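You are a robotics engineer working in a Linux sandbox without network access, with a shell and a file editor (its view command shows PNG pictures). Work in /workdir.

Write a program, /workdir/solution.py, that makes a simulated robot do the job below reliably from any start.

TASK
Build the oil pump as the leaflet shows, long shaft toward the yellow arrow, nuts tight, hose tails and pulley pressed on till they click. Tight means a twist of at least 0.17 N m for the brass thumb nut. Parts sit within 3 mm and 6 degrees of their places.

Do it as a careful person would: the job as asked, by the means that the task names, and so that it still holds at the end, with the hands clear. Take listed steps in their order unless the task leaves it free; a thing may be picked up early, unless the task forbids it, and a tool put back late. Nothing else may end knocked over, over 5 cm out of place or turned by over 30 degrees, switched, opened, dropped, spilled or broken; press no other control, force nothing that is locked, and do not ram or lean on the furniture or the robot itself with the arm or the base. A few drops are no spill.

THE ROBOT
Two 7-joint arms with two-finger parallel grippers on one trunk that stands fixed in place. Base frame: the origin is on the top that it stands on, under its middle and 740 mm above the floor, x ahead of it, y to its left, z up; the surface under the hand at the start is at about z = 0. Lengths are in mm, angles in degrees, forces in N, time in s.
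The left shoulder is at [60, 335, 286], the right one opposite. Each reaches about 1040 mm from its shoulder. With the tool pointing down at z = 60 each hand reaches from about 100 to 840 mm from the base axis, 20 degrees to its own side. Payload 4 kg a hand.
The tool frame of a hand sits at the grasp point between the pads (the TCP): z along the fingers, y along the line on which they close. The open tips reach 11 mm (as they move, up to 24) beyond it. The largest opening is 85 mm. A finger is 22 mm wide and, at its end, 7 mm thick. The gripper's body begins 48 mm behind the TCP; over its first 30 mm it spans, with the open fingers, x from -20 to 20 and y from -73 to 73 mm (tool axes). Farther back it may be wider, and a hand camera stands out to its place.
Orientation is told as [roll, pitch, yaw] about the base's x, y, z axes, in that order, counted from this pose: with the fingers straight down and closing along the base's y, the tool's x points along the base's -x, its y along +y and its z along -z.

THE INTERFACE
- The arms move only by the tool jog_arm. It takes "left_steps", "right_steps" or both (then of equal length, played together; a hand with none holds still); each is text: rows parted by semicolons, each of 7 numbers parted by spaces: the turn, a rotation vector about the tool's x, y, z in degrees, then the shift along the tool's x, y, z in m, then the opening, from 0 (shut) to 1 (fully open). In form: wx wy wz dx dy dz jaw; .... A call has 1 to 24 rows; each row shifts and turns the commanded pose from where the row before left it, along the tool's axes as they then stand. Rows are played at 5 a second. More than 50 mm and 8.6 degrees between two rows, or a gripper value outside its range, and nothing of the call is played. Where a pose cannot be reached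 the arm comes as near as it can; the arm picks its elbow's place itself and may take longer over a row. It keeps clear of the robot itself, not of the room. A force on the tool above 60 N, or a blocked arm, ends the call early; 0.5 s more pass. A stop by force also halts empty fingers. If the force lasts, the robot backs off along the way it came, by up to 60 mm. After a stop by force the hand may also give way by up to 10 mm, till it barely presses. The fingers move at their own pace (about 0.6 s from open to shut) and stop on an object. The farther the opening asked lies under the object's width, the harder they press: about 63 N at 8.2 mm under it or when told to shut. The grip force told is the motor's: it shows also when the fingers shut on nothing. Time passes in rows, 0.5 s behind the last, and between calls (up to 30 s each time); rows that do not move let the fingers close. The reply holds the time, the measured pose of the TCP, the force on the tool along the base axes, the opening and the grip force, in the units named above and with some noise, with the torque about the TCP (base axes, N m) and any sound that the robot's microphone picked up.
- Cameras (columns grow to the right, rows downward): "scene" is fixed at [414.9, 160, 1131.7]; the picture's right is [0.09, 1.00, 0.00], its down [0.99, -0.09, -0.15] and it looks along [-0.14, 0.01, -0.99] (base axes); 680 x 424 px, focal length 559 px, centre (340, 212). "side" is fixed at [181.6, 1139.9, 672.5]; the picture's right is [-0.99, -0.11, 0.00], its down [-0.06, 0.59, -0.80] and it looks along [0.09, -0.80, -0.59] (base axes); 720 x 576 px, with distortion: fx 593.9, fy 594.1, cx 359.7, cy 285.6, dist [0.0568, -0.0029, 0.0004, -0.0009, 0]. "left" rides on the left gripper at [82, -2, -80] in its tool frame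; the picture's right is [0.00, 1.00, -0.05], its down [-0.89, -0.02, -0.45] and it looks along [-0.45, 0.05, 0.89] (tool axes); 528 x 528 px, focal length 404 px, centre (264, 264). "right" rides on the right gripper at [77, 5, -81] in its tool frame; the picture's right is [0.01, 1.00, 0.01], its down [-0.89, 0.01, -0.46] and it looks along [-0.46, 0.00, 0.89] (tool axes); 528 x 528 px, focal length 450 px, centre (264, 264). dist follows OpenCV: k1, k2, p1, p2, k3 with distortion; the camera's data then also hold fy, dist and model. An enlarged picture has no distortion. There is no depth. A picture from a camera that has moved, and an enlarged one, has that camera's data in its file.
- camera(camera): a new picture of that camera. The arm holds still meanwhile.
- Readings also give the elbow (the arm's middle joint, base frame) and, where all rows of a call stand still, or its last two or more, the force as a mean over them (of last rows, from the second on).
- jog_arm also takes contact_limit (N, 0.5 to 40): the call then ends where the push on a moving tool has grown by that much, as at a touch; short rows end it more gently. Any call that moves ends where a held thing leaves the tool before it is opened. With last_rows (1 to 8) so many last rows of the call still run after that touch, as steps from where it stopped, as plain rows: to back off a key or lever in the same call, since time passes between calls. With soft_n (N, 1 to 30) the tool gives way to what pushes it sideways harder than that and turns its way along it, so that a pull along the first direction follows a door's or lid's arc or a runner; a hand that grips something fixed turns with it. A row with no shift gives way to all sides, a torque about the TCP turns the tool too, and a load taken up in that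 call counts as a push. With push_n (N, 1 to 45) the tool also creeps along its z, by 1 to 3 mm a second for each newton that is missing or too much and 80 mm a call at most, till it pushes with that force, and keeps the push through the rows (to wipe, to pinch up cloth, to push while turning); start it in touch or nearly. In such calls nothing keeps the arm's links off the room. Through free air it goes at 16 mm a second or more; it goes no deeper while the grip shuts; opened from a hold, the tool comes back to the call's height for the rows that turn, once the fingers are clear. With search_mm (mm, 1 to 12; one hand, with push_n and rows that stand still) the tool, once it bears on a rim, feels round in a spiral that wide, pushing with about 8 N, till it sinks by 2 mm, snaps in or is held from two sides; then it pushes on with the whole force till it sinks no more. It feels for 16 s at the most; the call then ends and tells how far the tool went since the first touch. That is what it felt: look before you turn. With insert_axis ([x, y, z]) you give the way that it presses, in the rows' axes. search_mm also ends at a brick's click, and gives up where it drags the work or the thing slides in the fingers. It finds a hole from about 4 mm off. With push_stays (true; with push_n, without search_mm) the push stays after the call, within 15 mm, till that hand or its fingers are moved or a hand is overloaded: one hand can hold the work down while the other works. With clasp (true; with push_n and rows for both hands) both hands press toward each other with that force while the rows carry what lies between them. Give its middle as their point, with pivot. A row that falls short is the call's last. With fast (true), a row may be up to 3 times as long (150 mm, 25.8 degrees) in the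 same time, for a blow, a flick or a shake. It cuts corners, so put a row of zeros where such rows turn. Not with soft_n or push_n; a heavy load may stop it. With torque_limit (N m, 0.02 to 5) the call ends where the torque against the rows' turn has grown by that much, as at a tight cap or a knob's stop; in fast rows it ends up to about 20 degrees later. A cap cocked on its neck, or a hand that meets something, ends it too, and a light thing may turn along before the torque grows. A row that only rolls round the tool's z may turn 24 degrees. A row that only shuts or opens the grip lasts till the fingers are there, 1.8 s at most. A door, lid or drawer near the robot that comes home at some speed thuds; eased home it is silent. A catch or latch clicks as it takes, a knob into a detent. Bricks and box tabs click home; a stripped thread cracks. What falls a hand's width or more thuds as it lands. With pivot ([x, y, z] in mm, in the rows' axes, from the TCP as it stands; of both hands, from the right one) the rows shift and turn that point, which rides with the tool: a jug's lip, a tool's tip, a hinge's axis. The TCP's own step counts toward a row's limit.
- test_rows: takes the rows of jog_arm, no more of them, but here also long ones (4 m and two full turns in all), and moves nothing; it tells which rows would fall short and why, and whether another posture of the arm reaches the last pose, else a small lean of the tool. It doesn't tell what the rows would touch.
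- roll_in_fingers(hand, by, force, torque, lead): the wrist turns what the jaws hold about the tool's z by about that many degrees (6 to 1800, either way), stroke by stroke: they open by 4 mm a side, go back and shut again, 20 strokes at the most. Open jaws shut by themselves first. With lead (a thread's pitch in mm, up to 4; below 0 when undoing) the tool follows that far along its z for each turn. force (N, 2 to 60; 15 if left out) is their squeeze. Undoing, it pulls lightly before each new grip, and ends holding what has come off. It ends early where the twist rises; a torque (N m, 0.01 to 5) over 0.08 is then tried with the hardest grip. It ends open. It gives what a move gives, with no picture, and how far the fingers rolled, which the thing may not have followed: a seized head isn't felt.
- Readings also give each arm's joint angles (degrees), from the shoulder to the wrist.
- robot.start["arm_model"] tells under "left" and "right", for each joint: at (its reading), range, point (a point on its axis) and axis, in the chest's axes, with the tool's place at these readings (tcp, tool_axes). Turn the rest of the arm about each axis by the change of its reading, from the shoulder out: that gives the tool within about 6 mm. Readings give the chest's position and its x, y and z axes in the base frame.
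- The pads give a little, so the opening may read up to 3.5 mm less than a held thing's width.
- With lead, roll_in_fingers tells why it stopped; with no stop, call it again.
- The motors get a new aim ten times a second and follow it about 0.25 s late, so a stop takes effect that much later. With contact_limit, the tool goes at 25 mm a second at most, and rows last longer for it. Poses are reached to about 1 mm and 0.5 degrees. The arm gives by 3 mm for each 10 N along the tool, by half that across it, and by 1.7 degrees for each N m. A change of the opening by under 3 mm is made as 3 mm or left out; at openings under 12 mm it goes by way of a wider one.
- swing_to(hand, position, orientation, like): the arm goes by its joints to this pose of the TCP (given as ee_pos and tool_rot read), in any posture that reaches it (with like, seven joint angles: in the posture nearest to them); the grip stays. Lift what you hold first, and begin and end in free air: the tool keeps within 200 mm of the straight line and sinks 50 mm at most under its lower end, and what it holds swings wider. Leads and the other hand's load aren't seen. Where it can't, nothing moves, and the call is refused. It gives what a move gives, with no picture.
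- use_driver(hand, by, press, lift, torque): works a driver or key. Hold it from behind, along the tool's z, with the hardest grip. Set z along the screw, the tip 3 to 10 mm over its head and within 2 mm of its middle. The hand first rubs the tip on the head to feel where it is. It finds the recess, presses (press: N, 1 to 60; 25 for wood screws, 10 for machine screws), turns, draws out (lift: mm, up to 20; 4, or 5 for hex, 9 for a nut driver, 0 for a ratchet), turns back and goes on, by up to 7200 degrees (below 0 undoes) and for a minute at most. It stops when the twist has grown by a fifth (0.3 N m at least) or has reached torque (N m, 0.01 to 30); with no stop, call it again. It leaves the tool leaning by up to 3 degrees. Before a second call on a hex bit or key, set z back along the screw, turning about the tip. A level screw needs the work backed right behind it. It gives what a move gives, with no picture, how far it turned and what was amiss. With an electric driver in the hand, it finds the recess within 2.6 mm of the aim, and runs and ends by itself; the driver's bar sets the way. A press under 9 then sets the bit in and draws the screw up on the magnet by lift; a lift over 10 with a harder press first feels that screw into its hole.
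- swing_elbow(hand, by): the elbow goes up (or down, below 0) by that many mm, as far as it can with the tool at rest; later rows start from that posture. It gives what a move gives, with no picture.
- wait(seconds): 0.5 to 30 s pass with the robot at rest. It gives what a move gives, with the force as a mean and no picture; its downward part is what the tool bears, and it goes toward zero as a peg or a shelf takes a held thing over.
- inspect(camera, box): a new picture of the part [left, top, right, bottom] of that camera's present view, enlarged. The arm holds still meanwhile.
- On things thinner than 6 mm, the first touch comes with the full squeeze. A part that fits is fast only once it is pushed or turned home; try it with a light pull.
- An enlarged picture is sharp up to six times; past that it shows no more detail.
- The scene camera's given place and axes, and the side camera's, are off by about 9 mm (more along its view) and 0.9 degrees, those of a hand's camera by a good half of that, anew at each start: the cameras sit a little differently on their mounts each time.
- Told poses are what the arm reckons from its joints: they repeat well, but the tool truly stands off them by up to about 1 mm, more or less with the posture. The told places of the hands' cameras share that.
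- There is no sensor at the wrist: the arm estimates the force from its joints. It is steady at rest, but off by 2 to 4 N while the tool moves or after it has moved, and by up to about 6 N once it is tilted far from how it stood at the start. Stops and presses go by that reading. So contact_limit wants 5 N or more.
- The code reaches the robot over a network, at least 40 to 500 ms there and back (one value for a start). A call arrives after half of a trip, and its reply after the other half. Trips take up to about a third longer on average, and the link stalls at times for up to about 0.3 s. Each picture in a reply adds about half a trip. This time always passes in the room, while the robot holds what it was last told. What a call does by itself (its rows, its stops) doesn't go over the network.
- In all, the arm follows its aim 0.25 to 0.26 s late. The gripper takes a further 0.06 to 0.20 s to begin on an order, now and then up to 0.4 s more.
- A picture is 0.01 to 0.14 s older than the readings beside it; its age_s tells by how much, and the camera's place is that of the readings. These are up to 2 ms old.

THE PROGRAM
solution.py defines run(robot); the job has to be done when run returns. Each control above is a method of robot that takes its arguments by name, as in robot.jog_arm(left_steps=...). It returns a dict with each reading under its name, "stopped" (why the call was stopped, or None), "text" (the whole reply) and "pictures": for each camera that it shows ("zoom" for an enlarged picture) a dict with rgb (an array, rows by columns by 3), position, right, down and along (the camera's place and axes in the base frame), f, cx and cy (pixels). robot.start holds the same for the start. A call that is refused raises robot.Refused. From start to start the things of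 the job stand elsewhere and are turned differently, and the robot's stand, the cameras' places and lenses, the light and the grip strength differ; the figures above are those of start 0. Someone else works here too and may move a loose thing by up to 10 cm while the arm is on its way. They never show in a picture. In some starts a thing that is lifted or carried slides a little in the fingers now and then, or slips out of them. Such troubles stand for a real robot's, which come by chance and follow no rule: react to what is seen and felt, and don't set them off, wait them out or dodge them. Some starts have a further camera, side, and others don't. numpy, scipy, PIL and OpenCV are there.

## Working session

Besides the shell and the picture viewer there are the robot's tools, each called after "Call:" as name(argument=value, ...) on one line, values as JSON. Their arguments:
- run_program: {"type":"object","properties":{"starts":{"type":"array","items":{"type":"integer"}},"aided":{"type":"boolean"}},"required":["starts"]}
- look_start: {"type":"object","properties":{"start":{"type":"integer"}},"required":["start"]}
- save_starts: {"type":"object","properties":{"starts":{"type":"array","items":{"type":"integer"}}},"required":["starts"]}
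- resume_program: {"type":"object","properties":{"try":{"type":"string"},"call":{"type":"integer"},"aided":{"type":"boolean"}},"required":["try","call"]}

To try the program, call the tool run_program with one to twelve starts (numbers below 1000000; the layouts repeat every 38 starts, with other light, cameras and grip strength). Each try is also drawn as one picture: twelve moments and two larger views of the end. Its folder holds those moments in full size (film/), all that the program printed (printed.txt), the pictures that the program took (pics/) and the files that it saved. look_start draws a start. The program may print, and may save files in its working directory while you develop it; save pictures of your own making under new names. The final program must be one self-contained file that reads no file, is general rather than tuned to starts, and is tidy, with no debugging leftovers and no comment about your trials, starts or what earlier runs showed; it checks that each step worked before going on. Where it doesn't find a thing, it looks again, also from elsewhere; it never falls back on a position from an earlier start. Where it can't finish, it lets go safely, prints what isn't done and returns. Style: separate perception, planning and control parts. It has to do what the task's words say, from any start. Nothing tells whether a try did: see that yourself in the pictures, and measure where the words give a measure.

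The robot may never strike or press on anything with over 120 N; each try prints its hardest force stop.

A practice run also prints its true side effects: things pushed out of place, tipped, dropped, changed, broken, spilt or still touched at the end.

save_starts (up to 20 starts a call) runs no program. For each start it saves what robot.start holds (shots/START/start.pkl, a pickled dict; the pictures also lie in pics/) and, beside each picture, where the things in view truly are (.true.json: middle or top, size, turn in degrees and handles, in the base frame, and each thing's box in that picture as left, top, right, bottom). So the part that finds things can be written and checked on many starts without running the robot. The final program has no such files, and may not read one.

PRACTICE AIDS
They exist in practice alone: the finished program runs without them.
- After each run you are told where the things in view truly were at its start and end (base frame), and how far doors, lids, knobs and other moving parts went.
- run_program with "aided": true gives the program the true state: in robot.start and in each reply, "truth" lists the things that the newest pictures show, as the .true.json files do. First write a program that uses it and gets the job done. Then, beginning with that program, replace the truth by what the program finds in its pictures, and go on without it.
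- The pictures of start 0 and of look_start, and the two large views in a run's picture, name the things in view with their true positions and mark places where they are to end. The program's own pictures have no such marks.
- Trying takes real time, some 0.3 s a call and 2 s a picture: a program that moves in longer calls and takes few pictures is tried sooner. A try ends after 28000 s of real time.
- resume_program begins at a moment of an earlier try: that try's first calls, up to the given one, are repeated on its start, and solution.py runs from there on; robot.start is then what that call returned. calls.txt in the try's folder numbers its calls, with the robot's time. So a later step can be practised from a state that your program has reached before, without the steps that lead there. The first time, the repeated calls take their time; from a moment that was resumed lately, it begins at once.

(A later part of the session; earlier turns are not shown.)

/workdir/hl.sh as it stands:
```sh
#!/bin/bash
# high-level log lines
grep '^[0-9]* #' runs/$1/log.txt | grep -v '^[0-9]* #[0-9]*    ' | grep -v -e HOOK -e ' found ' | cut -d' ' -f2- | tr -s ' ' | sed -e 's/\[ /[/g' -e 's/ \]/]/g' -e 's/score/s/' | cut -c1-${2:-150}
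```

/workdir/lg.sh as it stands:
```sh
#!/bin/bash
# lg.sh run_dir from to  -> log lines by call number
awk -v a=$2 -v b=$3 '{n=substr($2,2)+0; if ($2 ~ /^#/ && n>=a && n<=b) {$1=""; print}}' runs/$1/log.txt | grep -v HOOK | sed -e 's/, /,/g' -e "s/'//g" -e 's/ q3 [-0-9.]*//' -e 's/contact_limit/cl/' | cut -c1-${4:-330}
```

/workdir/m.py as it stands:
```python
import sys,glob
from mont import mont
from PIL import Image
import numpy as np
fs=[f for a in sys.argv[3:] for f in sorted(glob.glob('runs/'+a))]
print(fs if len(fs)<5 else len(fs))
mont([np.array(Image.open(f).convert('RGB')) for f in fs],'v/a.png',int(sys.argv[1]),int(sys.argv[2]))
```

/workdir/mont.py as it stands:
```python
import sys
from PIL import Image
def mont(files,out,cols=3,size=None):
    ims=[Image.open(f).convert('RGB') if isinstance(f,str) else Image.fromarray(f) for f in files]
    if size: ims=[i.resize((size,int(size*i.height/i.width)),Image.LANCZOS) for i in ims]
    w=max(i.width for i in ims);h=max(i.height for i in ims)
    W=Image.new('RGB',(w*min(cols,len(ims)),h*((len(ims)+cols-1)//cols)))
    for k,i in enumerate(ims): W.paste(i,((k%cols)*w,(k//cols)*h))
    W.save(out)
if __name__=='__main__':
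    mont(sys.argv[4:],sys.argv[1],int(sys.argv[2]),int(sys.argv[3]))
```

```bash
cd /workdir; ./hl.sh 024_start54 170 | grep -n -e PRINT -e ===== -e chosen | head -60; cat runs/024_start54/printed.txt | head -30; ls runs/024_start54 | head -100 | tr '\n' ' '
```

```text
3:#69 ===== bush (18, 0)
4:#69 chosen left cost 40.3 direct True open 32.781 width 18.781 tilt 15.0 [372.64 61.57 -0.81]
14:#89 ===== bush (-18, 0)
15:#89 chosen left cost 39.981 direct True open 32.781 width 18.781 tilt 0.0 [90.34 -126.64 -0.81]
25:#111 ===== dowel (52, 0)
26:#111 chosen left cost 46.264 direct True open 23.39 width 9.39 tilt 15.0 [192.47 -283.7 17.08]
36:#147 ===== dowel (-52, 0)
37:#147 chosen right cost 64.451 direct True open 23.39 width 9.39 tilt 30.0 [186.61 -325.39 17.08]
47:#177 ===== case (0, 0)
48:#177 chosen right cost 44.161 direct True open 37.57 width 23.57 tilt 0.001 [62.93 144.59 1.84]
52:#185 PRINT Trying again: the gear case slipped out of the fingers.
53:#196 chosen right cost 30.733 direct True open 37.57 width 23.57 tilt 0.0 [62.99 145.35 2.01]
62:#218 ===== long gear (18, 0)
63:#218 chosen right cost 44.505 direct True open 25.269 width 11.269 tilt 15.0 [102.96 31.85 33.01]
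72:#235 ===== short gear (-18, 0)
73:#235 chosen left cost 30.101 direct True open 25.269 width 11.269 tilt 15.0 [376.15 -106.69 14.13]
82:#258 ===== cover (0, 0)
83:#258 chosen right cost 21.201 direct True open 72.033 width 58.033 tilt 0.002 [331.62 194.14 4.82]
92:#281 ===== nut (50, 34)
93:#281 chosen left cost 24.103 direct True open 37.476 width 23.476 tilt 0.0 [408.74 293.97 2.5]
97:#293 PRINT Trying again: the brass thumb nut slipped out of the fingers.
103:#302 PRINT Trying again: the brass thumb nut did not go home.
104:#309 chosen right cost 25.946 direct True open 37.476 width 23.476 tilt 0.0 [200.32 177.57 2.48]
108:#320 PRINT Trying again: the brass thumb nut slipped out of the fingers.
109:#330 chosen right cost 25.311 direct True open 37.476 width 23.476 tilt 0.0 [206.89 182.93 2.48]
111:#333 PRINT Trying again: the brass thumb nut had been mistaken.
112:#333 chosen right cost 27.515 direct True open 37.476 width 23.476 tilt 0.0 [174.98 18.4 2.28]
121:#403 ===== nut (-50, -34)
122:#403 chosen right cost 38.658 direct True open 37.476 width 23.476 tilt 0.0 [289.59 58.79 7.97]
124:#405 PRINT Trying again: the brass thumb nut had been mistaken.
125:#405 chosen left cost 76.798 direct False open 37.476 width 23.476 tilt 30.0 [158.52 374.72 2.28]
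131:#422 chosen left cost 15.013 direct True open 37.476 width 23.476 tilt 0.0 [520. 280. 2.48]
140:#501 ===== nut (50, -34)
141:#501 chosen right cost 334.889 direct False open 37.476 width 23.476 tilt 45.0 [207.25 183.69 2.26]
147:#520 chosen left cost 233.866 direct False open 37.476 width 23.476 tilt 0.0 [520. 280. 4.21]
152:#538 chosen left cost 112.371 direct False open 37.476 width 23.476 tilt 45.0 [530. 280. 4.41]
157:#555 chosen left cost 15.224 direct True open 37.476 width 23.476 tilt 0.0 [530. 280. 2.48]
166:#621 ===== nut (-50, 34)
168:#621 PRINT Trying again: no brass thumb nut was within reach.
169:#628 chosen left cost 75.314 direct False open 37.476 width 23.476 tilt 15.0 [290.82 57.02 8.11]
171:#630 PRINT Trying again: the brass thumb nut had been mistaken.
173:#630 PRINT Trying again: no brass thumb nut was within reach.
174:#637 chosen left cost 75.399 direct False open 37.476 width 23.476 tilt 15.0 [290.61 56.76 8.11]
176:#639 PRINT Trying again: the brass thumb nut had been mistaken.
178:#639 PRINT Trying again: no brass thumb nut was within reach.
179:#646 chosen left cost 75.173 direct False open 37.476 width 23.476 tilt 15.0 [290.91 56.86 8.11]
181:#648 PRINT Trying again: the brass thumb nut had been mistaken.
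183:#648 PRINT Trying again: no brass thumb nut was within reach.
184:#655 chosen left cost 75.117 direct False open 37.476 width 23.476 tilt 15.0 [291.23 57.14 8.12]
186:#657 PRINT Trying again: the brass thumb nut had been mistaken.
188:#657 PRINT Trying again: no brass thumb nut was within reach.
189:#664 chosen left cost 75.582 direct False open 37.476 width 23.476 tilt 15.0 [291. 57.42 8.11]
191:#666 PRINT Trying again: the brass thumb nut had been mistaken.
192:#666 PRINT Stopped: the brass thumb nut had been mistaken 4
Trying again: the gear case slipped out of the fingers.
Trying again: the brass thumb nut slipped out of the fingers.
Trying again: the brass thumb nut did not go home.
Trying again: the brass thumb nut slipped out of the fingers.
Trying again: the brass thumb nut had been mistaken.
Trying again: the brass thumb nut had been mistaken.
Trying again: no brass thumb nut was within reach.
Trying again: the brass thumb nut had been mistaken.
Trying again: no brass thumb nut was within reach.
Trying again: the brass thumb nut had been mistaken.
Trying again: no brass thumb nut was within reach.
Trying again: the brass thumb nut had been mistaken.
Trying again: no brass thumb nut was within reach.
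Trying again: the brass thumb nut had been mistaken.
Trying again: no brass thumb nut was within reach.
Trying again: the brass thumb nut had been mistaken.
Stopped: the brass thumb nut had been mistaken 4
calls.pkl calls.txt d053_watch.jpg d061_watch.jpg d069_watch.jpg d071_bush_loose.jpg d075_bush_held.jpg d078_bush_held.jpg d080_pump.jpg d085_bush_seat.jpg d085_pump.jpg d093_bush_loose.jpg d097_bush_held.jpg d100_bush_held.jpg d102_pump.jpg d107_bush_seat.jpg d107_pump.jpg d113_dowel_loose.jpg d117_dowel_held.jpg d120_dowel_held.jpg d122_pump.jpg d137_dowel_seat.jpg d137_pump.jpg d150_dowel_loose.jpg d154_dowel_held.jpg d157_dowel_held.jpg d159_pump.jpg d171_dowel_seat.jpg d171_pump.jpg d179_case_loose.jpg d183_case_held.jpg d196_watch.jpg d202_case_loose.jpg d206_case_held.jpg d209_case_held.jpg d211_pump.jpg d218_case_seat.jpg d218_pump.jpg d220_longgear_loose.jpg d224_longgear_held.jpg d227_longgear_held.jpg d229_pump.jpg d235_longgear_seat.jpg d235_pump.jpg d241_shortgear_loose.jpg d245_shortgear_held.jpg d250_shortgear_held.jpg d252_pump.jpg d258_pump.jpg d258_shortgear_seat.jpg d265_cover_loose.jpg d269_cover_held.jpg d274_cover_held.jpg d276_pump.jpg d281_cover_seat.jpg d281_pump.jpg d286_nut_loose.jpg d290_nut_held.jpg d294_nut_seat.jpg d294_pump.jpg d298_nut_seat.jpg d298_pump.jpg d309_watch.jpg d313_nut_loose.jpg d317_nut_held.jpg d330_watch.jpg d333_nut_loose.jpg d337_nut_loose.jpg d341_nut_held.jpg d346_nut_held.jpg d348_pump.jpg d403_nut_seat.jpg d403_pump.jpg d405_nut_loose.jpg d410_nut_loose.jpg d414_nut_held.jpg d417_nut_held.jpg d426_nut_loose.jpg d430_nut_held.jpg d433_nut_held.jpg d435_pump.jpg d501_nut_seat.jpg d501_pump.jpg d506_nut_loose.jpg d510_nut_held.jpg d516_nut_held.jpg d526_nut_loose.jpg d530_nut_held.jpg d533_nut_held.jpg d542_nut_loose.jpg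 d546_nut_held.jpg d551_nut_held.jpg d557_nut_loose.jpg d561_nut_held.jpg d564_nut_held.jpg d566_pump.jpg d621_nut_seat.jpg d621_pump.jpg d628_watch.jpg d630_nut_loose.jpg 
```

```bash
cd /workdir; cat src/50_plan.py
```

```text
class Scene:
    """What is known of the bench: the pump as built so far, the loose parts and the rest."""

    def __init__(self, pump, shoulders):
        self.pump = pump
        self.mast = mast()
        self.fixed = self.mast + [column(shoulder) for shoulder in shoulders]
        self.relief = Relief(pump.middle)
        self.loose = []
        self.upset = set()    # kinds of which one may have fallen over
        self.doubts = []      # places where a part was expected and not got
        self.fitted = {}      # (kind, place): pose in the pump's nominal frame

    @property
    def bench(self):
        return self.pump.world((0, 0, -BASE_HEIGHT))[2]

    def anchor(self, frame):
        """Puts the pump at this pose, and what lies on the bench at the height that goes with it."""
        for body in self.loose:
            body.pose = shifted(body.pose, Z * (frame[2, 3] - self.pump.pose[2, 3]))
        self.pump = self.pump.at(frame)

    def bodies(self, but=None):
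        return [body for body in [self.pump] + self.fixed + self.loose if body is not but]

    def seat(self, kind, place, height=None, yaw=0.0):
        """A part at its place in the pump, seated or with its underside at another nominal height."""
        height = PARTS[kind].home if height is None else height
        rotation = self.pump.pose[:3, :3] @ turn(Z * yaw)
        return Body(kind, pose(self.pump.world((*place, height)), rotation), self.pump.scale)

    def built(self):
        return [self.seat(kind, place, yaw=heading(frame[:, 0])) for (kind, place), frame in self.fitted.items()]

    def lacks(self, kind):
        """How many things of a kind are still about on the bench."""
        return 1 if kind == "block" else sum((kind, place) not in self.fitted for place in PARTS[kind].places)

    def doubted(self, body):
        return sum(np.linalg.norm(body.middle - place) < 15 for place in self.doubts)

    def knows_all(self, kind):
        return sum(body.kind == kind and self.doubted(body) < 2 for body in self.loose) >= self.lacks(kind)

    def ground_along(self, view, pixel):
        """Where a small thing seen at this pixel rests: on the pump, another large thing or the bench."""
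        carriers = [self.pump] + [body for body in self.loose if body.reach > 60]
        for height in (COVER_TOP + BASE_HEIGHT, CASE_TOP + BASE_HEIGHT, BASE_HEIGHT,
                       CASE_TOP, BLOCK_HEIGHT, COVER_TOP - CASE_TOP, PLATE_HEIGHT):
            z = self.bench + height * self.pump.scale
            probes = view.at_height(pixel, z + 10) - np.outer((11, 8.5), Z)
            if any(under < 0 < over for under, over in (body.distance(probes) for body in carriers)):
                return view.at_height(pixel, z)
        return view.at_height(pixel, self.bench)

    def yaw_of(self, body):
        return heading(body.pose[:, 0]) - heading(self.pump.pose[:, 0])

    def build_in(self, kind, place, body):
        self.fitted[kind, place] = pose((*place, PARTS[kind].home), turn(Z * self.yaw_of(body)))
        shape = base_shape()
        for (name, _), frame in self.fitted.items():
            shape.include(SHAPES[name], frame)
        self.pump = Body("base", self.pump.pose, self.pump.scale, shape=shape)

    def clearance(self, tool, opening, but=None, enough=12.0):
        """The room round the hand at this pose, up to `enough`."""
        hand = gripper(tool, opening)
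        points = hand.world(hand.shape.surface)
        spare = np.where(hand.shape.surface[:, 2] < -40, 0, enough + 2)
        room = min(enough, (points[:, 2] - self.bench + spare).min())
        for body in self.bodies(but):
            if room > 0 and hand.distance(body.middle[None])[0] < body.reach + room:
                room = min(room, hand.clearance(body))
        return room

    def room(self, points):
        """Each point's distance from the leaflet, the mast, the walls and the like."""
        foot, pole = (body.distance(points) for body in self.mast)
        return np.min([self.relief.room(points - Z * self.bench), foot + 25, pole], 0)

    def crowding(self, kinematics, joints, berth=15):
        """By how many mm an arm in this posture lacks room."""
        centres, radii = kinematics.spheres(joints)
        lack = radii + berth - self.room(centres)
        return max(0.0, lack[UPPER_ARM:].max(), lack[COLUMN:UPPER_ARM].max() / 4)


def arm_gap(spheres, other_spheres):
    (centres, radii), (other_centres, other_radii) = spheres, other_spheres
    return (np.linalg.norm(centres[:, None] - other_centres, axis=-1) - radii[:, None] - other_radii).min()


@dataclass
class Route:
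    goal: np.ndarray
    height: float
    tuck: float
    spheres: tuple            # what the arm sweeps on the way
    cost: float


def plan_route(scene, arm, goal, lowest):
    """The lowest route to a goal that passes over the parts and keeps clear of what is tall."""
    load = arm.load.body.skin[::5] if arm.load else np.zeros((1, 3))
    carried = np.vstack([gripper(pose(), arm.jaw).skin, load])
    path = transit(arm.kinematics, arm.joints, arm.pose, goal, lowest)
    hang = max(-(carried @ tool[2, :3]).min() for tool in path)
    lowest = max(lowest, max(body.skin[:, 2].max() for body in [scene.pump] + scene.loose) + 15 + hang)
    chosen = None
    for rise, tuck in itertools.product(range(0, 301, 75), (0.0, 0.5, 0.9)):
        cost = rise / 15 + 8 * tuck
        if chosen is None or cost < chosen.cost and (rise == 0 or lowest + rise < 480):
            path = transit(arm.kinematics, arm.joints, arm.pose, goal, lowest + rise, tuck)
            postures = [arm.kinematics.posture(tool) for tool in path]
            for tool, joints in zip(path, postures):
                lacks = (scene.crowding(arm.kinematics, joints), 170 - arm.kinematics.trespass(tool),
                         25 - scene.room(apply(tool, load)).min(), 8 * arm.kinematics.overreach(joints))
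                cost += (np.maximum(lacks, 0) ** 2).sum() / 60
            if chosen is None or cost < chosen.cost:
                chosen = Route(goal, lowest + rise, tuck, swept_spheres(arm.kinematics, postures), cost)
    return chosen


def swept_spheres(kinematics, postures):
    spheres = [kinematics.spheres(joints) for joints in postures]
    return (np.vstack([centres[COLUMN:] for centres, _ in spheres]),
            np.concatenate([radii[COLUMN:] for _, radii in spheres]))


def plan_parking(scene, arm, busy):
    """A route for an idle arm to a place that is clear of the room, of the pump and of the spheres `busy`."""
    kinematics, options = arm.kinematics, []
    azimuths = np.arange(-60, 136, 15) * np.sign(kinematics.shoulder[1])
    for azimuth, radius, spin in itertools.product(azimuths, (230, 300, 380), (-80, 0, 80)):
        place = kinematics.shoulder * (1, 1, 0) + level(azimuth) * radius + Z * 370
        tool = pose(place, turn(Z * (azimuth + 180 + spin)) @ TOOL_DOWN)
        joints = kinematics.posture(tool)
        room = arm_gap(swept_spheres(kinematics, [joints]), busy)
        away = np.linalg.norm((place - scene.pump.middle)[:2])
        options.append((scene.crowding(kinematics, joints, 35) ** 2 + 6 * max(0.0, 60 - room) - 0.15 * min(room, 250)
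                        - 0.05 * min(away, 400) - 0.03 * min(kinematics.trespass(tool), 800)
                        + abs(joints - arm.joints).max() / 15, tool))
    return plan_route(scene, arm, min(options, key=rating)[1], scene.bench + 225)


def plan_vantage(scene, arm, target, distance, points, weights):
    """(merit, tool pose) of the arm's best place for seeing weighted points round a target."""
    chosen = (-np.inf, None)
    for lean, yaw in itertools.product(leans(20, 38), range(0, 360, 30)):
        rotation = lean @ turn(Z * yaw) @ TOOL_DOWN
        lens = arm.lens.seen_from(pose(target - distance * rotation[:, 2], rotation @ turn(X * -6)))
        tool = lens.pose @ inverse(arm.mount)
        joints = arm.kinematics.posture(tool)
        if arm.kinematics.margin(joints) < 3 or tool[2, 3] < scene.bench + 150:
            continue
        steep = unit(lens.eye - points)[:, 2] ** 2
        merit = (100 * (weights * steep) @ lens.shows(lens.project(points), 35) / weights.sum()
                 - arm.reluctance(tool) - angle_between(tool[:3, 2], -Z) / 20 - trespass_cost(arm.kinematics, tool))
        if merit > chosen[0]:
            crowding = scene.crowding(arm.kinematics, joints)
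            merit -= 3 * crowding if crowding < 15 else np.inf
        if merit > chosen[0] and scene.clearance(tool, WIDEST, enough=40.0) > 39:
            chosen = (merit, tool)
    return chosen


def calibration_poses(scene, kinematics, apart):
    """Tool poses that show the pump's base from three sides, so many degrees apart."""
    centre = scene.pump.pose[:3, 3]
    azimuth, poses = heading(centre - kinematics.shoulder), []
    for spin, distance in ((-apart, 140), (0, 190), (apart, 140)):
        rotations = [turn(level(azimuth + 90) * lean) @ turn(Z * (azimuth + 180 + spin)) @ TOOL_DOWN
                     for lean in range(-40, 41, 5)]
        poses.append(min((pose(centre - distance * rotation[:, 2], rotation) for rotation in rotations),
                         key=lambda tool: reach_cost(kinematics, tool)
                         + scene.crowding(kinematics, kinematics.posture(tool))))
    return poses


def plan_touch(scene, arm, points, opening, loose=None):
    """(cost, tool pose) of the arm's best way to lay its fingertips on one of these points: the pump's or a loose part's."""
    tip, options = fingertip(opening), []
    for point, spin, lean in itertools.product(points, range(0, 360, 30), range(-40, 41, 10)):
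        rotation = turn(Z * (heading(point - arm.kinematics.shoulder) + spin)) @ TOOL_DOWN @ turn(Y * lean)
        corner = (-np.sign(rotation[2, 0].round(3)) * (PAD_HALF - PAD_CORNER), 0, tip - PAD_CORNER)
        tool = pose(point + PAD_CORNER * Z - rotation @ corner, rotation)
        options.append((reach_cost(arm.kinematics, tool) + arm.reluctance(tool) + abs(lean) / 2, tool))
    chosen = (np.inf, None)
    for cost, tool in sorted(options, key=rating):
        if cost + room_cost(9) >= chosen[0]:
            break
        room = scene.clearance(tool, opening, loose, 9) if loose else scene.clearance(shifted(tool, 8 * Z), opening) - 3
        chosen = min(chosen, (cost + room_cost(room) + crowding_cost(scene, arm, tool), tool), key=rating)
    return chosen


def plan_drag(scene, body):
    """A point on top of a hemmed-in part, and the level step that takes the part farthest into the open."""
    around = np.vstack([circle(body.reach + extra, 0) for extra in (0, 10, 20, 30)]) + body.middle

    def hindrance(step):
        swept = np.vstack([body.skin + share * step + 3 * Z for share in (0.3, 1.0)])
        return 5e-4 * np.linalg.norm(body.middle + step - scene.pump.middle) + sum(
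            np.mean(other.distance(around + step) < 0) - min(0.0, other.distance(swept).min()) / 20
            for other in scene.bodies(body))

    above = body.middle + np.outer(np.arange(0, body.reach + 1, 0.5), Z)
    return above[np.argmax(body.distance(above) > 0)], min(18 * level(np.arange(0, 360, 15)), key=hindrance)


def plan_stroke(scene, arm, tool):
    """How far back and how far forward the hand is free to roll about its own axis from this pose."""
    kinematics, ends = arm.kinematics, []
    crowded = max(10.0, scene.crowding(kinematics, arm.joints) + 5)
    for way in (-10, 10):
        joints, angle = arm.joints, 0
        while abs(angle) < 300:
            rolled = tool @ pose(rotation=turn(Z * (angle + way)))
            joints, hand = kinematics.follow(joints, [rolled])[0], gripper(rolled, 33)
            if (kinematics.margin(joints) < min(-5.0, kinematics.margin(arm.joints) - 2) or abs(joints[2]) > 40
                    or scene.crowding(kinematics, joints) > crowded or min(map(hand.clearance, scene.fixed)) < 12):
                break
            angle += way
        ends.append(angle)
    return ends


def pad_reach(direction, tip):
    """How far a pad reaches from the TCP along a direction in the tool's frame."""
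    return (PAD_HALF - PAD_CORNER) * abs(direction[0]) + (tip - PAD_CORNER) * direction[2] + PAD_CORNER


def pinch_pose(body, pinch, rotation, support, zone):
    """The tool pose with this rotation that gets most of the pads on the pinch, and how many mm that is.

    `zone` is the range of the pinch's distance from the pads' middle line, and its greatest depth from their tips.
    """
    tip, point = fingertip(pinch.width * body.scale), body.world(pinch.point)
    x, depth = np.meshgrid(np.arange(zone[0], zone[1] + 0.1, 0.5), np.arange(2, zone[2], 0.25))
    spots = np.stack([x, 0 * x, tip - depth], -1)
    purchase = np.minimum(PAD_HALF - abs(x), depth) + 0.02 * (depth - abs(x))
    limits = [(-Z, point[2] - support - 1.2 - (pinch.width / 2 + 10) * abs(rotation[2, 1]))]
    beneath = 90 - angle_between(body.axis, rotation[:, 2])
    if beneath < 5 or pinch.shoulder:
        overhang = pinch.shoulder * np.tan(np.radians(np.clip(beneath, 0, 80)))
        limits.append((-body.axis, (pinch.point[2] - pinch.floor - overhang) * body.scale))
    for direction, room in limits:
        direction = direction @ rotation
        purchase[pad_reach(direction, tip) - spots @ direction > room] = 0
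    spot = np.unravel_index(purchase.argmax(), purchase.shape)
    return pose(point - rotation @ spots[spot], rotation), purchase[spot]


def pinch_poses(body, zone, dearest):
    """(tool pose, width, cost) of the ways to take a loose part, up to a surcharge."""
    support = body.skin[:, 2].min()
    for pinch in PARTS[body.kind].pinches:
        cants = (0, -5, 5, -10, 10)
        if pinch.across:
            closings = [side * body.pose[:3, :3] @ pinch.across for side in (1, -1)]
        elif abs(body.axis[2]) > 0.98:
            closings, cants = unit(np.cross(body.axis, level(np.arange(0, 360, 15)))), (0,)
        else:
            closings = [side * unit(np.cross(body.axis, Z)) for side in (1, -1)]
        for closing, cant in itertools.product([closing for closing in closings if abs(closing[2]) < 0.6], cants):
            across = unit(np.cross(closing, -Z))
            upright = np.column_stack([across, closing, np.cross(across, closing)])
            lean = np.degrees(np.arctan2(-body.axis @ across, -body.axis @ upright[:, 2]))
            canted = turn(across if pinch.across else body.axis, cant) @ upright
            cost = pinch.surcharge + abs(cant) * (8 if pinch.across else 3)
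            for tilt in np.arange(-60, 61, 15) + wrap(lean, 15):
                if abs(tilt) < pinch.most_tilt + 1 and cost <= dearest:
                    tool, purchase = pinch_pose(body, pinch, canted @ turn(Y * tilt), support, zone)
                    if purchase > 2.4:
                        yield tool, pinch.width * body.scale, cost + 3 * max(0.0, 6 - purchase)


def reach_cost(kinematics, tool):
    """How awkward a tool pose, and the way down to it, is for an arm."""
    margin = min(kinematics.margin(kinematics.posture(shifted(tool, offset)))
                 for offset in (0 * Z, HOVER * Z, -HOVER * tool[:3, 2]))
    if margin < 0:
        return np.inf
    tilt = angle_between(tool[:3, 2], -Z)
    return (0.5 * max(0.0, 25 - margin) + tilt / 3 + tilt ** 2 / 150 + 6 * max(0.0, tilt - 61)
            + trespass_cost(kinematics, tool))


def trespass_cost(kinematics, tool):
    distance = kinematics.trespass(tool)
    return np.inf if distance < 150 else max(0.0, 300 - distance) / 10


def room_cost(room):
    return np.inf if room < 0.5 else 40 / room


def crowding_cost(scene, arm, tool):
    crowding = scene.crowding(arm.kinematics, arm.kinematics.posture(tool))
    return crowding / 3 + crowding ** 2 / 15


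def hovering(tool):
    return tool @ pose(-HOVER * Z)


@dataclass
class Grasp:
    cost: float
    arm: object = None
    body: Body = None
    tool: np.ndarray = None   # the tool's pose when it grips
    width: float = 0.0
    opening: float = WIDEST
    direct: bool = False      # whether it leads to the part's seat


def carried_over(tool, planned, seen):
    """A tool pose on a part, moved to where the part is now seen; only a flange's turn about its axis counts."""
    rotation = seen.pose[:3, :3] @ planned.pose[:3, :3].T
    if PARTS[seen.kind].period < 180:
        rotation = turn_onto(planned.axis, seen.axis)
    return pose(seen.pose[:3, 3], rotation) @ shifted(tool, -planned.pose[:3, 3])


class GraspPlanner:
    """Chooses how to take one loose part, and where to put it: on its seat, or first elsewhere on the bench.

    A choice of goals is a function of the part and the tool's pose on it.  It gives pairs of
    the part at a goal and a function that tells the cost of what then remains to be done.
    """

    def __init__(self, scene, arms, moving, place):
        self.scene, self.arms, self.moving, self.place = scene, arms, moving, place
        self.part = PARTS[moving.kind]
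        self.most_skew = 4 if self.part.fit == "thread" else 80      # of the fingers against the part's axis
        self._release_costs, self._onward_costs = {}, {}

    def seat_goals(self, body, tool):
        if angle_between(tool[:3, 2], -body.axis) > self.most_skew:
            return []
        if self.part.period >= 180:
            yaws = np.arange(0, 360, self.part.period)
        else:
            yaws = np.arange(0, 360, 15) - heading(body.pose[:3, :3].T @ tool[:3, 1])
        return [(self.scene.seat(body.kind, self.place, self.part.release, yaw), float) for yaw in yaws]

    def bench_goals(self, body, tool):
        known = np.array(USUAL_TILTS[body.kind] + ODD_TILTS.get(body.kind, ()))
        now = known[abs(known - angle_between(self.moving.axis, Z)).argmin()]
        tilts = {*USUAL_TILTS[body.kind], now} | ({90} & set(known) if now == 180 else set())
        roll = 90 - heading(body.pose[:3, :3].T @ tool[:3, int(abs(body.axis @ tool[:3, 1]) < 0.7)])
        goals = []
        for spot, tilt, yaw, side in itertools.product(self.spots, tilts, range(0, 360, 30), (0, 180)):
            goal = body.at(pose(spot, turn(Z * yaw) @ turn(Y * tilt) @ turn(Z * (roll + side))))
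            goal = resting(goal.at(shifted(goal.pose, spot - goal.middle)), self.scene.bench)
            key = (*spot, tilt, yaw if tilt % 180 else (yaw + roll + side) // 45 if self.part.period >= 180 else 0)
            goals.append((goal, functools.partial(self.onward_cost, goal, key)))
        return goals

    def upright_goals(self, body, tool):
        if angle_between(tool[:3, 2], -body.axis) > 70:
            return []
        return [(resting(body.at(pose(body.middle, turn(Z * yaw))), self.scene.bench), float) for yaw in range(0, 360, 30)]

    def spots(self):
        """Free places on the bench: one handy for each arm, and two for both."""
        scene, relief, spots = self.scene, self.scene.relief, []
        room = ndimage.distance_transform_edt(relief.bare)[relief.bare] * relief.CELL
        points = relief.grid.points(scene.bench)[relief.bare]
        for body in scene.bodies(self.moving):
            room = np.minimum(room, body.distance(points + 4 * Z))
        room -= self.moving.reach
        cost = np.where(room > 15, 2500 / np.clip(room, 15, 110), np.inf)
        for end in (self.moving.middle, scene.pump.middle):
            cost += np.linalg.norm(points - end, axis=1) / 60
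        for arms in [[arm] for arm in self.arms] + [self.arms] * 2:
            stretch = [abs(np.linalg.norm((points - arm.kinematics.shoulder)[:, :2], axis=1) - 480) for arm in arms]
            choice = (cost + (np.max(stretch, axis=0) / 35) ** 2).argmin()
            if np.isfinite(cost[choice]):
                spots.append(points[choice])
                cost[np.linalg.norm(points - points[choice], axis=1) < 70] = np.inf
        return spots

    def onward_cost(self, goal, key):
        """The cost of seating the part from a place on the bench, after standing it up there if need be.

        Where that cannot be done it is high, and more so for more tilt.
        """
        if key not in self._onward_costs:
            cost, tilt = self.grasp(goal, self.seat_goals).cost, angle_between(goal.axis, Z)
            if np.isinf(cost) and tilt > 10 and USUAL_TILTS[goal.kind] == (0,):
                cost = 120 + self.grasp(goal, self.upright_goals).cost
            self._onward_costs[key] = min(cost, 300 + 3 * tilt)
        return self._onward_costs[key]

    def release_cost(self, arm, tool, width):
        key = (arm.hand, *np.rint(tool[:3, 3] / 2), *np.rint(tool[:3, :3].ravel() * 20))
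        if key not in self._release_costs:
            spin = arm.kinematics.posture(tool)[6] * arm.kinematics.signs[6]
            cost = reach_cost(arm.kinematics, tool) + arm.distrust(tool)
            cost += abs(spin + 60) / 12 if self.part.fit == "thread" else abs(spin) / 40
            if np.isfinite(cost):
                cost += room_cost(self.scene.clearance(shifted(tool, 4 * Z), width + 8, self.moving, 4.0))
                cost += crowding_cost(self.scene, arm, tool)
            self._release_costs[key] = cost
        return self._release_costs[key]

    def destination(self, arm, body, tool, width, goals):
        """(cost, goal) of the best goal for a part held in this way."""
        hold, chosen = inverse(body.pose) @ tool, (np.inf, None)
        for goal, onward in goals(body, tool):
            cost = self.release_cost(arm, goal.pose @ hold, width)
            if cost < chosen[0]:
                chosen = min(chosen, (cost + onward(), goal), key=rating)
        return chosen

    def approach(self, tool, width):
        """(cost, opening) of the best way for the fingers to get round the part."""
        options = []
        for slack, dearer in ((7, 0), (4, 3), (2, 12)):
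            opening = min(WIDEST, width + 2 * slack)
            swept = tool @ pose(Z * (fingertip(width) - fingertip(opening)))
            options.append((room_cost(self.scene.clearance(swept, opening, self.moving)) + dearer, opening))
            if options[0][0] < room_cost(6):
                break
        return min(options)

    def grasp(self, body, goals):
        """The best grasp that takes the part to one of the goals; its cost is infinite if there is none."""
        ways = [body]
        if self.part.reversible:
            ways = [way for way in (body, overturned(body, X)) if way.axis[2] > -0.3]
        chosen, at_present = Grasp(np.inf), body is self.moving
        least = room_cost(4) if goals == self.seat_goals else 85 if body.kind == "hose tail" else 20
        for zone, dearer in (((-9, 9, 12), 0), ((-9, -6, 12), 12), ((6, 9, 12), 12), ((-9, 9, 3), 25)):
            if dearer and (chosen.cost < least + 50 or not at_present):
                break
            options = [Grasp(cost + dearer + reach_cost(arm.kinematics, tool) + arm.reluctance(tool), arm, way, tool, width)
                       for way in ways for tool, width, cost in pinch_poses(way, zone, 100 * at_present)
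                       for arm in self.arms]
            for grasp in sorted(options, key=lambda option: option.cost):
                if grasp.cost + room_cost(12) + least >= chosen.cost:
                    break
                if goals == self.seat_goals and angle_between(grasp.tool[:3, 2], -grasp.body.axis) > self.most_skew:
                    continue
                extra, grasp.opening = self.approach(grasp.tool, grasp.width)
                grasp.cost += extra + max(crowding_cost(self.scene, grasp.arm, tool)
                                          for tool in (grasp.tool, hovering(grasp.tool)))
                if grasp.cost + least < chosen.cost:
                    grasp.cost += self.destination(grasp.arm, grasp.body, grasp.tool, grasp.width, goals)[0]
                    chosen = min(chosen, grasp, key=lambda option: option.cost)
        chosen.direct = goals == self.seat_goals
        return chosen
```

```bash
cd /workdir; python3 m.py 3 520 '024_start54/d40[5]_*' '024_start54/d62[8]_*' '024_start54/d630*' '024_start54/d666*' '024_start54/d294_nut*' '024_start54/d333*'; ./lg.sh 024_start54 286 303 260; grep -n -A12 '"nut"' src/15_parts.py | head -80; grep -n -A22 'def nut_shape' src/15_parts.py
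```

```text
6
 #286 recognise nut -> nut [-0.17 0.49 0. ] ang 0.008 tilt 0.0 score 0.872
 #287 jog_ l 2 {cl: 12} t 617.4 [407.9,294.1,81.4] [0.2,0.1,149.9] F [-2.0,0.0,0.6] M [-0.04,-0.23,0.15] o 37.1 0.2
 #288 jog_ l 12 {cl: 9} t 620.7 [408.3,294.5,26.4] [0.2,0.1,149.9] F [-0.4,-0.6,0.4] M [0.13,-0.04,0.19] o 37.1 0.0
 #289 jog_ l 1 t 622.1 [408.3,294.6,26.4] [0.2,0.1,149.9] F [-0.3,-0.6,0.6] M [0.14,-0.04,0.18] o 23.8 55.6
 #290 held False [ 0.11 -0.07 -0.29] [ 0.05 0.25 -0. ] score 0.77
 #290 held False [ 0.2 -0.02 -0.24] [-0. 0.26 0. ] score 0.771
 #291 jog_ l 6 t 625.0 [408.3,294.9,52.0] [0.2,0.2,149.9] F [-1.1,-0.3,-0.7] M [0.09,-0.15,0.13] o 23.8 55.5
 #292 jog_ l 12 t 628.2 [228.1,38.2,124.0] [0.1,0.1,174.2] F [-2.7,0.2,0.8] M [-0.03,-0.3,0.19] o 0.0 41.4 stopped in row 11 (left hand): the held thing left the tool =M heard: thud
 #293 jog_ l 1 t 629.3 [228.1,38.3,123.9] [0.1,0.0,174.1] F [-2.9,0.6,0.8] M [-0.04,-0.36,0.12] o 0.0 41.9
 #293 PRINT Trying again: the brass thumb nut slipped out of the fingers.
 #294 pump [0.29 0.33 0.03] score 0.622
 #294 seated nut [ 0.01 -0.01 -0.64] [ 0.05 0.03 -0. ] score 0.035
 #295 jog_ l 3 t 632.0 [228.2,38.3,182.3] [0.2,0.0,174.1] F [-1.5,-0.5,0.1] M [0.15,-0.25,0.08] o 40.2 0.0
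 #296 swin l 1 {position: [255.73,-11.39,182.69],orientation: [0.0,0.0,49.84],like: [60.0,19.8,0.0,107.2,0.0,53.0,70.1]} t 639.6 [255.7,-11.2,182.8] [0.0,0.2,49.9] F [-1.9,0.6,0.7] M [0.01,-0.2,0.08] o 40.2 0.0
 #297 jog_ l 3 t 641.2 [255.9,-11.0,163.6] [0.0,0.2,49.9] F [-1.0,0.9,0.8] M [-0.1,-0.17,0.12] o 40.2 0.1
 #298 pump [ 0.24 -0.16 -0. ] score 0.618
 #298 seated nut [ 0. -0.01 -0.8 ] [0.01 0. 0. ] score 0.061
 #299 jog_ l 4 t 644.2 [229.1,39.1,127.7] [0.0,-0.2,59.9] F [-0.4,-1.0,1.1] M [0.13,-0.18,0.2] o 0.0 44.6
 #300 jog_ l 1 t 645.4 [229.1,38.9,127.7] [0.0,-0.2,59.9] F [-0.5,-1.1,1.2] M [0.15,-0.19,0.21] o 0.0 44.7
 #301 jog_ l 12 {cl: 8} t 648.7 [229.0,38.5,93.8] [0.0,-0.3,59.9] F [-0.6,0.7,0.9] M [-0.05,-0.1,0.13] o 0.0 44.7
 #302 jog_ l 4 t 650.5 [229.1,38.5,144.6] [0.0,-0.2,59.9] F [-1.3,0.1,-0.1] M [-0.04,-0.26,0.07] o 0.0 44.8
 #302 felt rise -2.763
 #302 PRINT Trying again: the brass thumb nut did not go home.
 #303 jog_ l 6 t 652.9 [260.5,85.8,268.5] [-1.1,14.8,55.5] F [-1.4,0.2,-0.2] M [0.1,-0.14,0.17] o 85.0 0.1
142:    "nut": turned_shape([(7.25, 0), (7.8, 0.55), (7.8, 9.7), (12.5, 9.7), (12.5, 20.05), (11.65, 20.9)], bore=4.1),
143-    "hose tail": tail_shape(),
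144-    "pulley": turned_shape([(24, 0), (24, 3), (17.5, 7), (17.5, 9), (24, 13), (24, 16)], bore=4.2),
145-}
146-
147-
148-@dataclass(frozen=True)
149-class Pinch:
150-    """A place to grip, in the part's frame.  The fingers stay above `floor`."""
151-    point: tuple
152-    width: float
153-    floor: float
154-    across: tuple = None      # the closing direction; None on a round part
--
207:    "nut": Part("brass thumb nut", 0, False, (Pinch((0, 0, 16), 25, 9), end_to_end(20.9)),
208-                STUDS, COVER_TOP, STUD_TOP, ((0, 0, 20.9),), "thread"),
209-    "hose tail": Part("hose tail", 60, False,
210-                      (Pinch((0, 0, 34), 12.9, 21, shoulder=10),
211-                       Pinch((0, 0, 15.5), 18.5, -np.inf, most_tilt=40, surcharge=30),
212-                       Pinch((0, 0, 3.5), 18.5, -np.inf, most_tilt=10, surcharge=60), end_to_end(42.4)),
213-                      PORTS, PORT_TOP - 11, PORT_TOP, ((0, 0, 42.4),), "snap"),
214-    "pulley": Part("belt pulley", 0, True, (Pinch((0, 0, 8), 48, 1), end_to_end(16)),
215-                   SHAFTS[:1], 61, 73, ((0, 0, 16),), "snap"),
216-}
217-
218-# The tilts at which things come to rest.
219-USUAL_TILTS = dict.fromkeys(["block", *PARTS], (0,)) | {"hose tail": (96,)}
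--
221:             "nut": (63, 90, 180), "hose tail": (0, 72), "pulley": (90,)}
222-
223-WIDEST = 85.0
224-PAD_HALF, PAD_CORNER = 11.0, 4.0
225-
226-
227-def fingertip(opening):
228-    """How far the fingertips reach beyond the TCP: they swing on parallel links."""
229-    return np.sqrt(57.15 ** 2 - (opening / 2 - 4.9) ** 2) - 32
230-
231-
232-@functools.cache
233-def gripper_shape(opening, whole):
```

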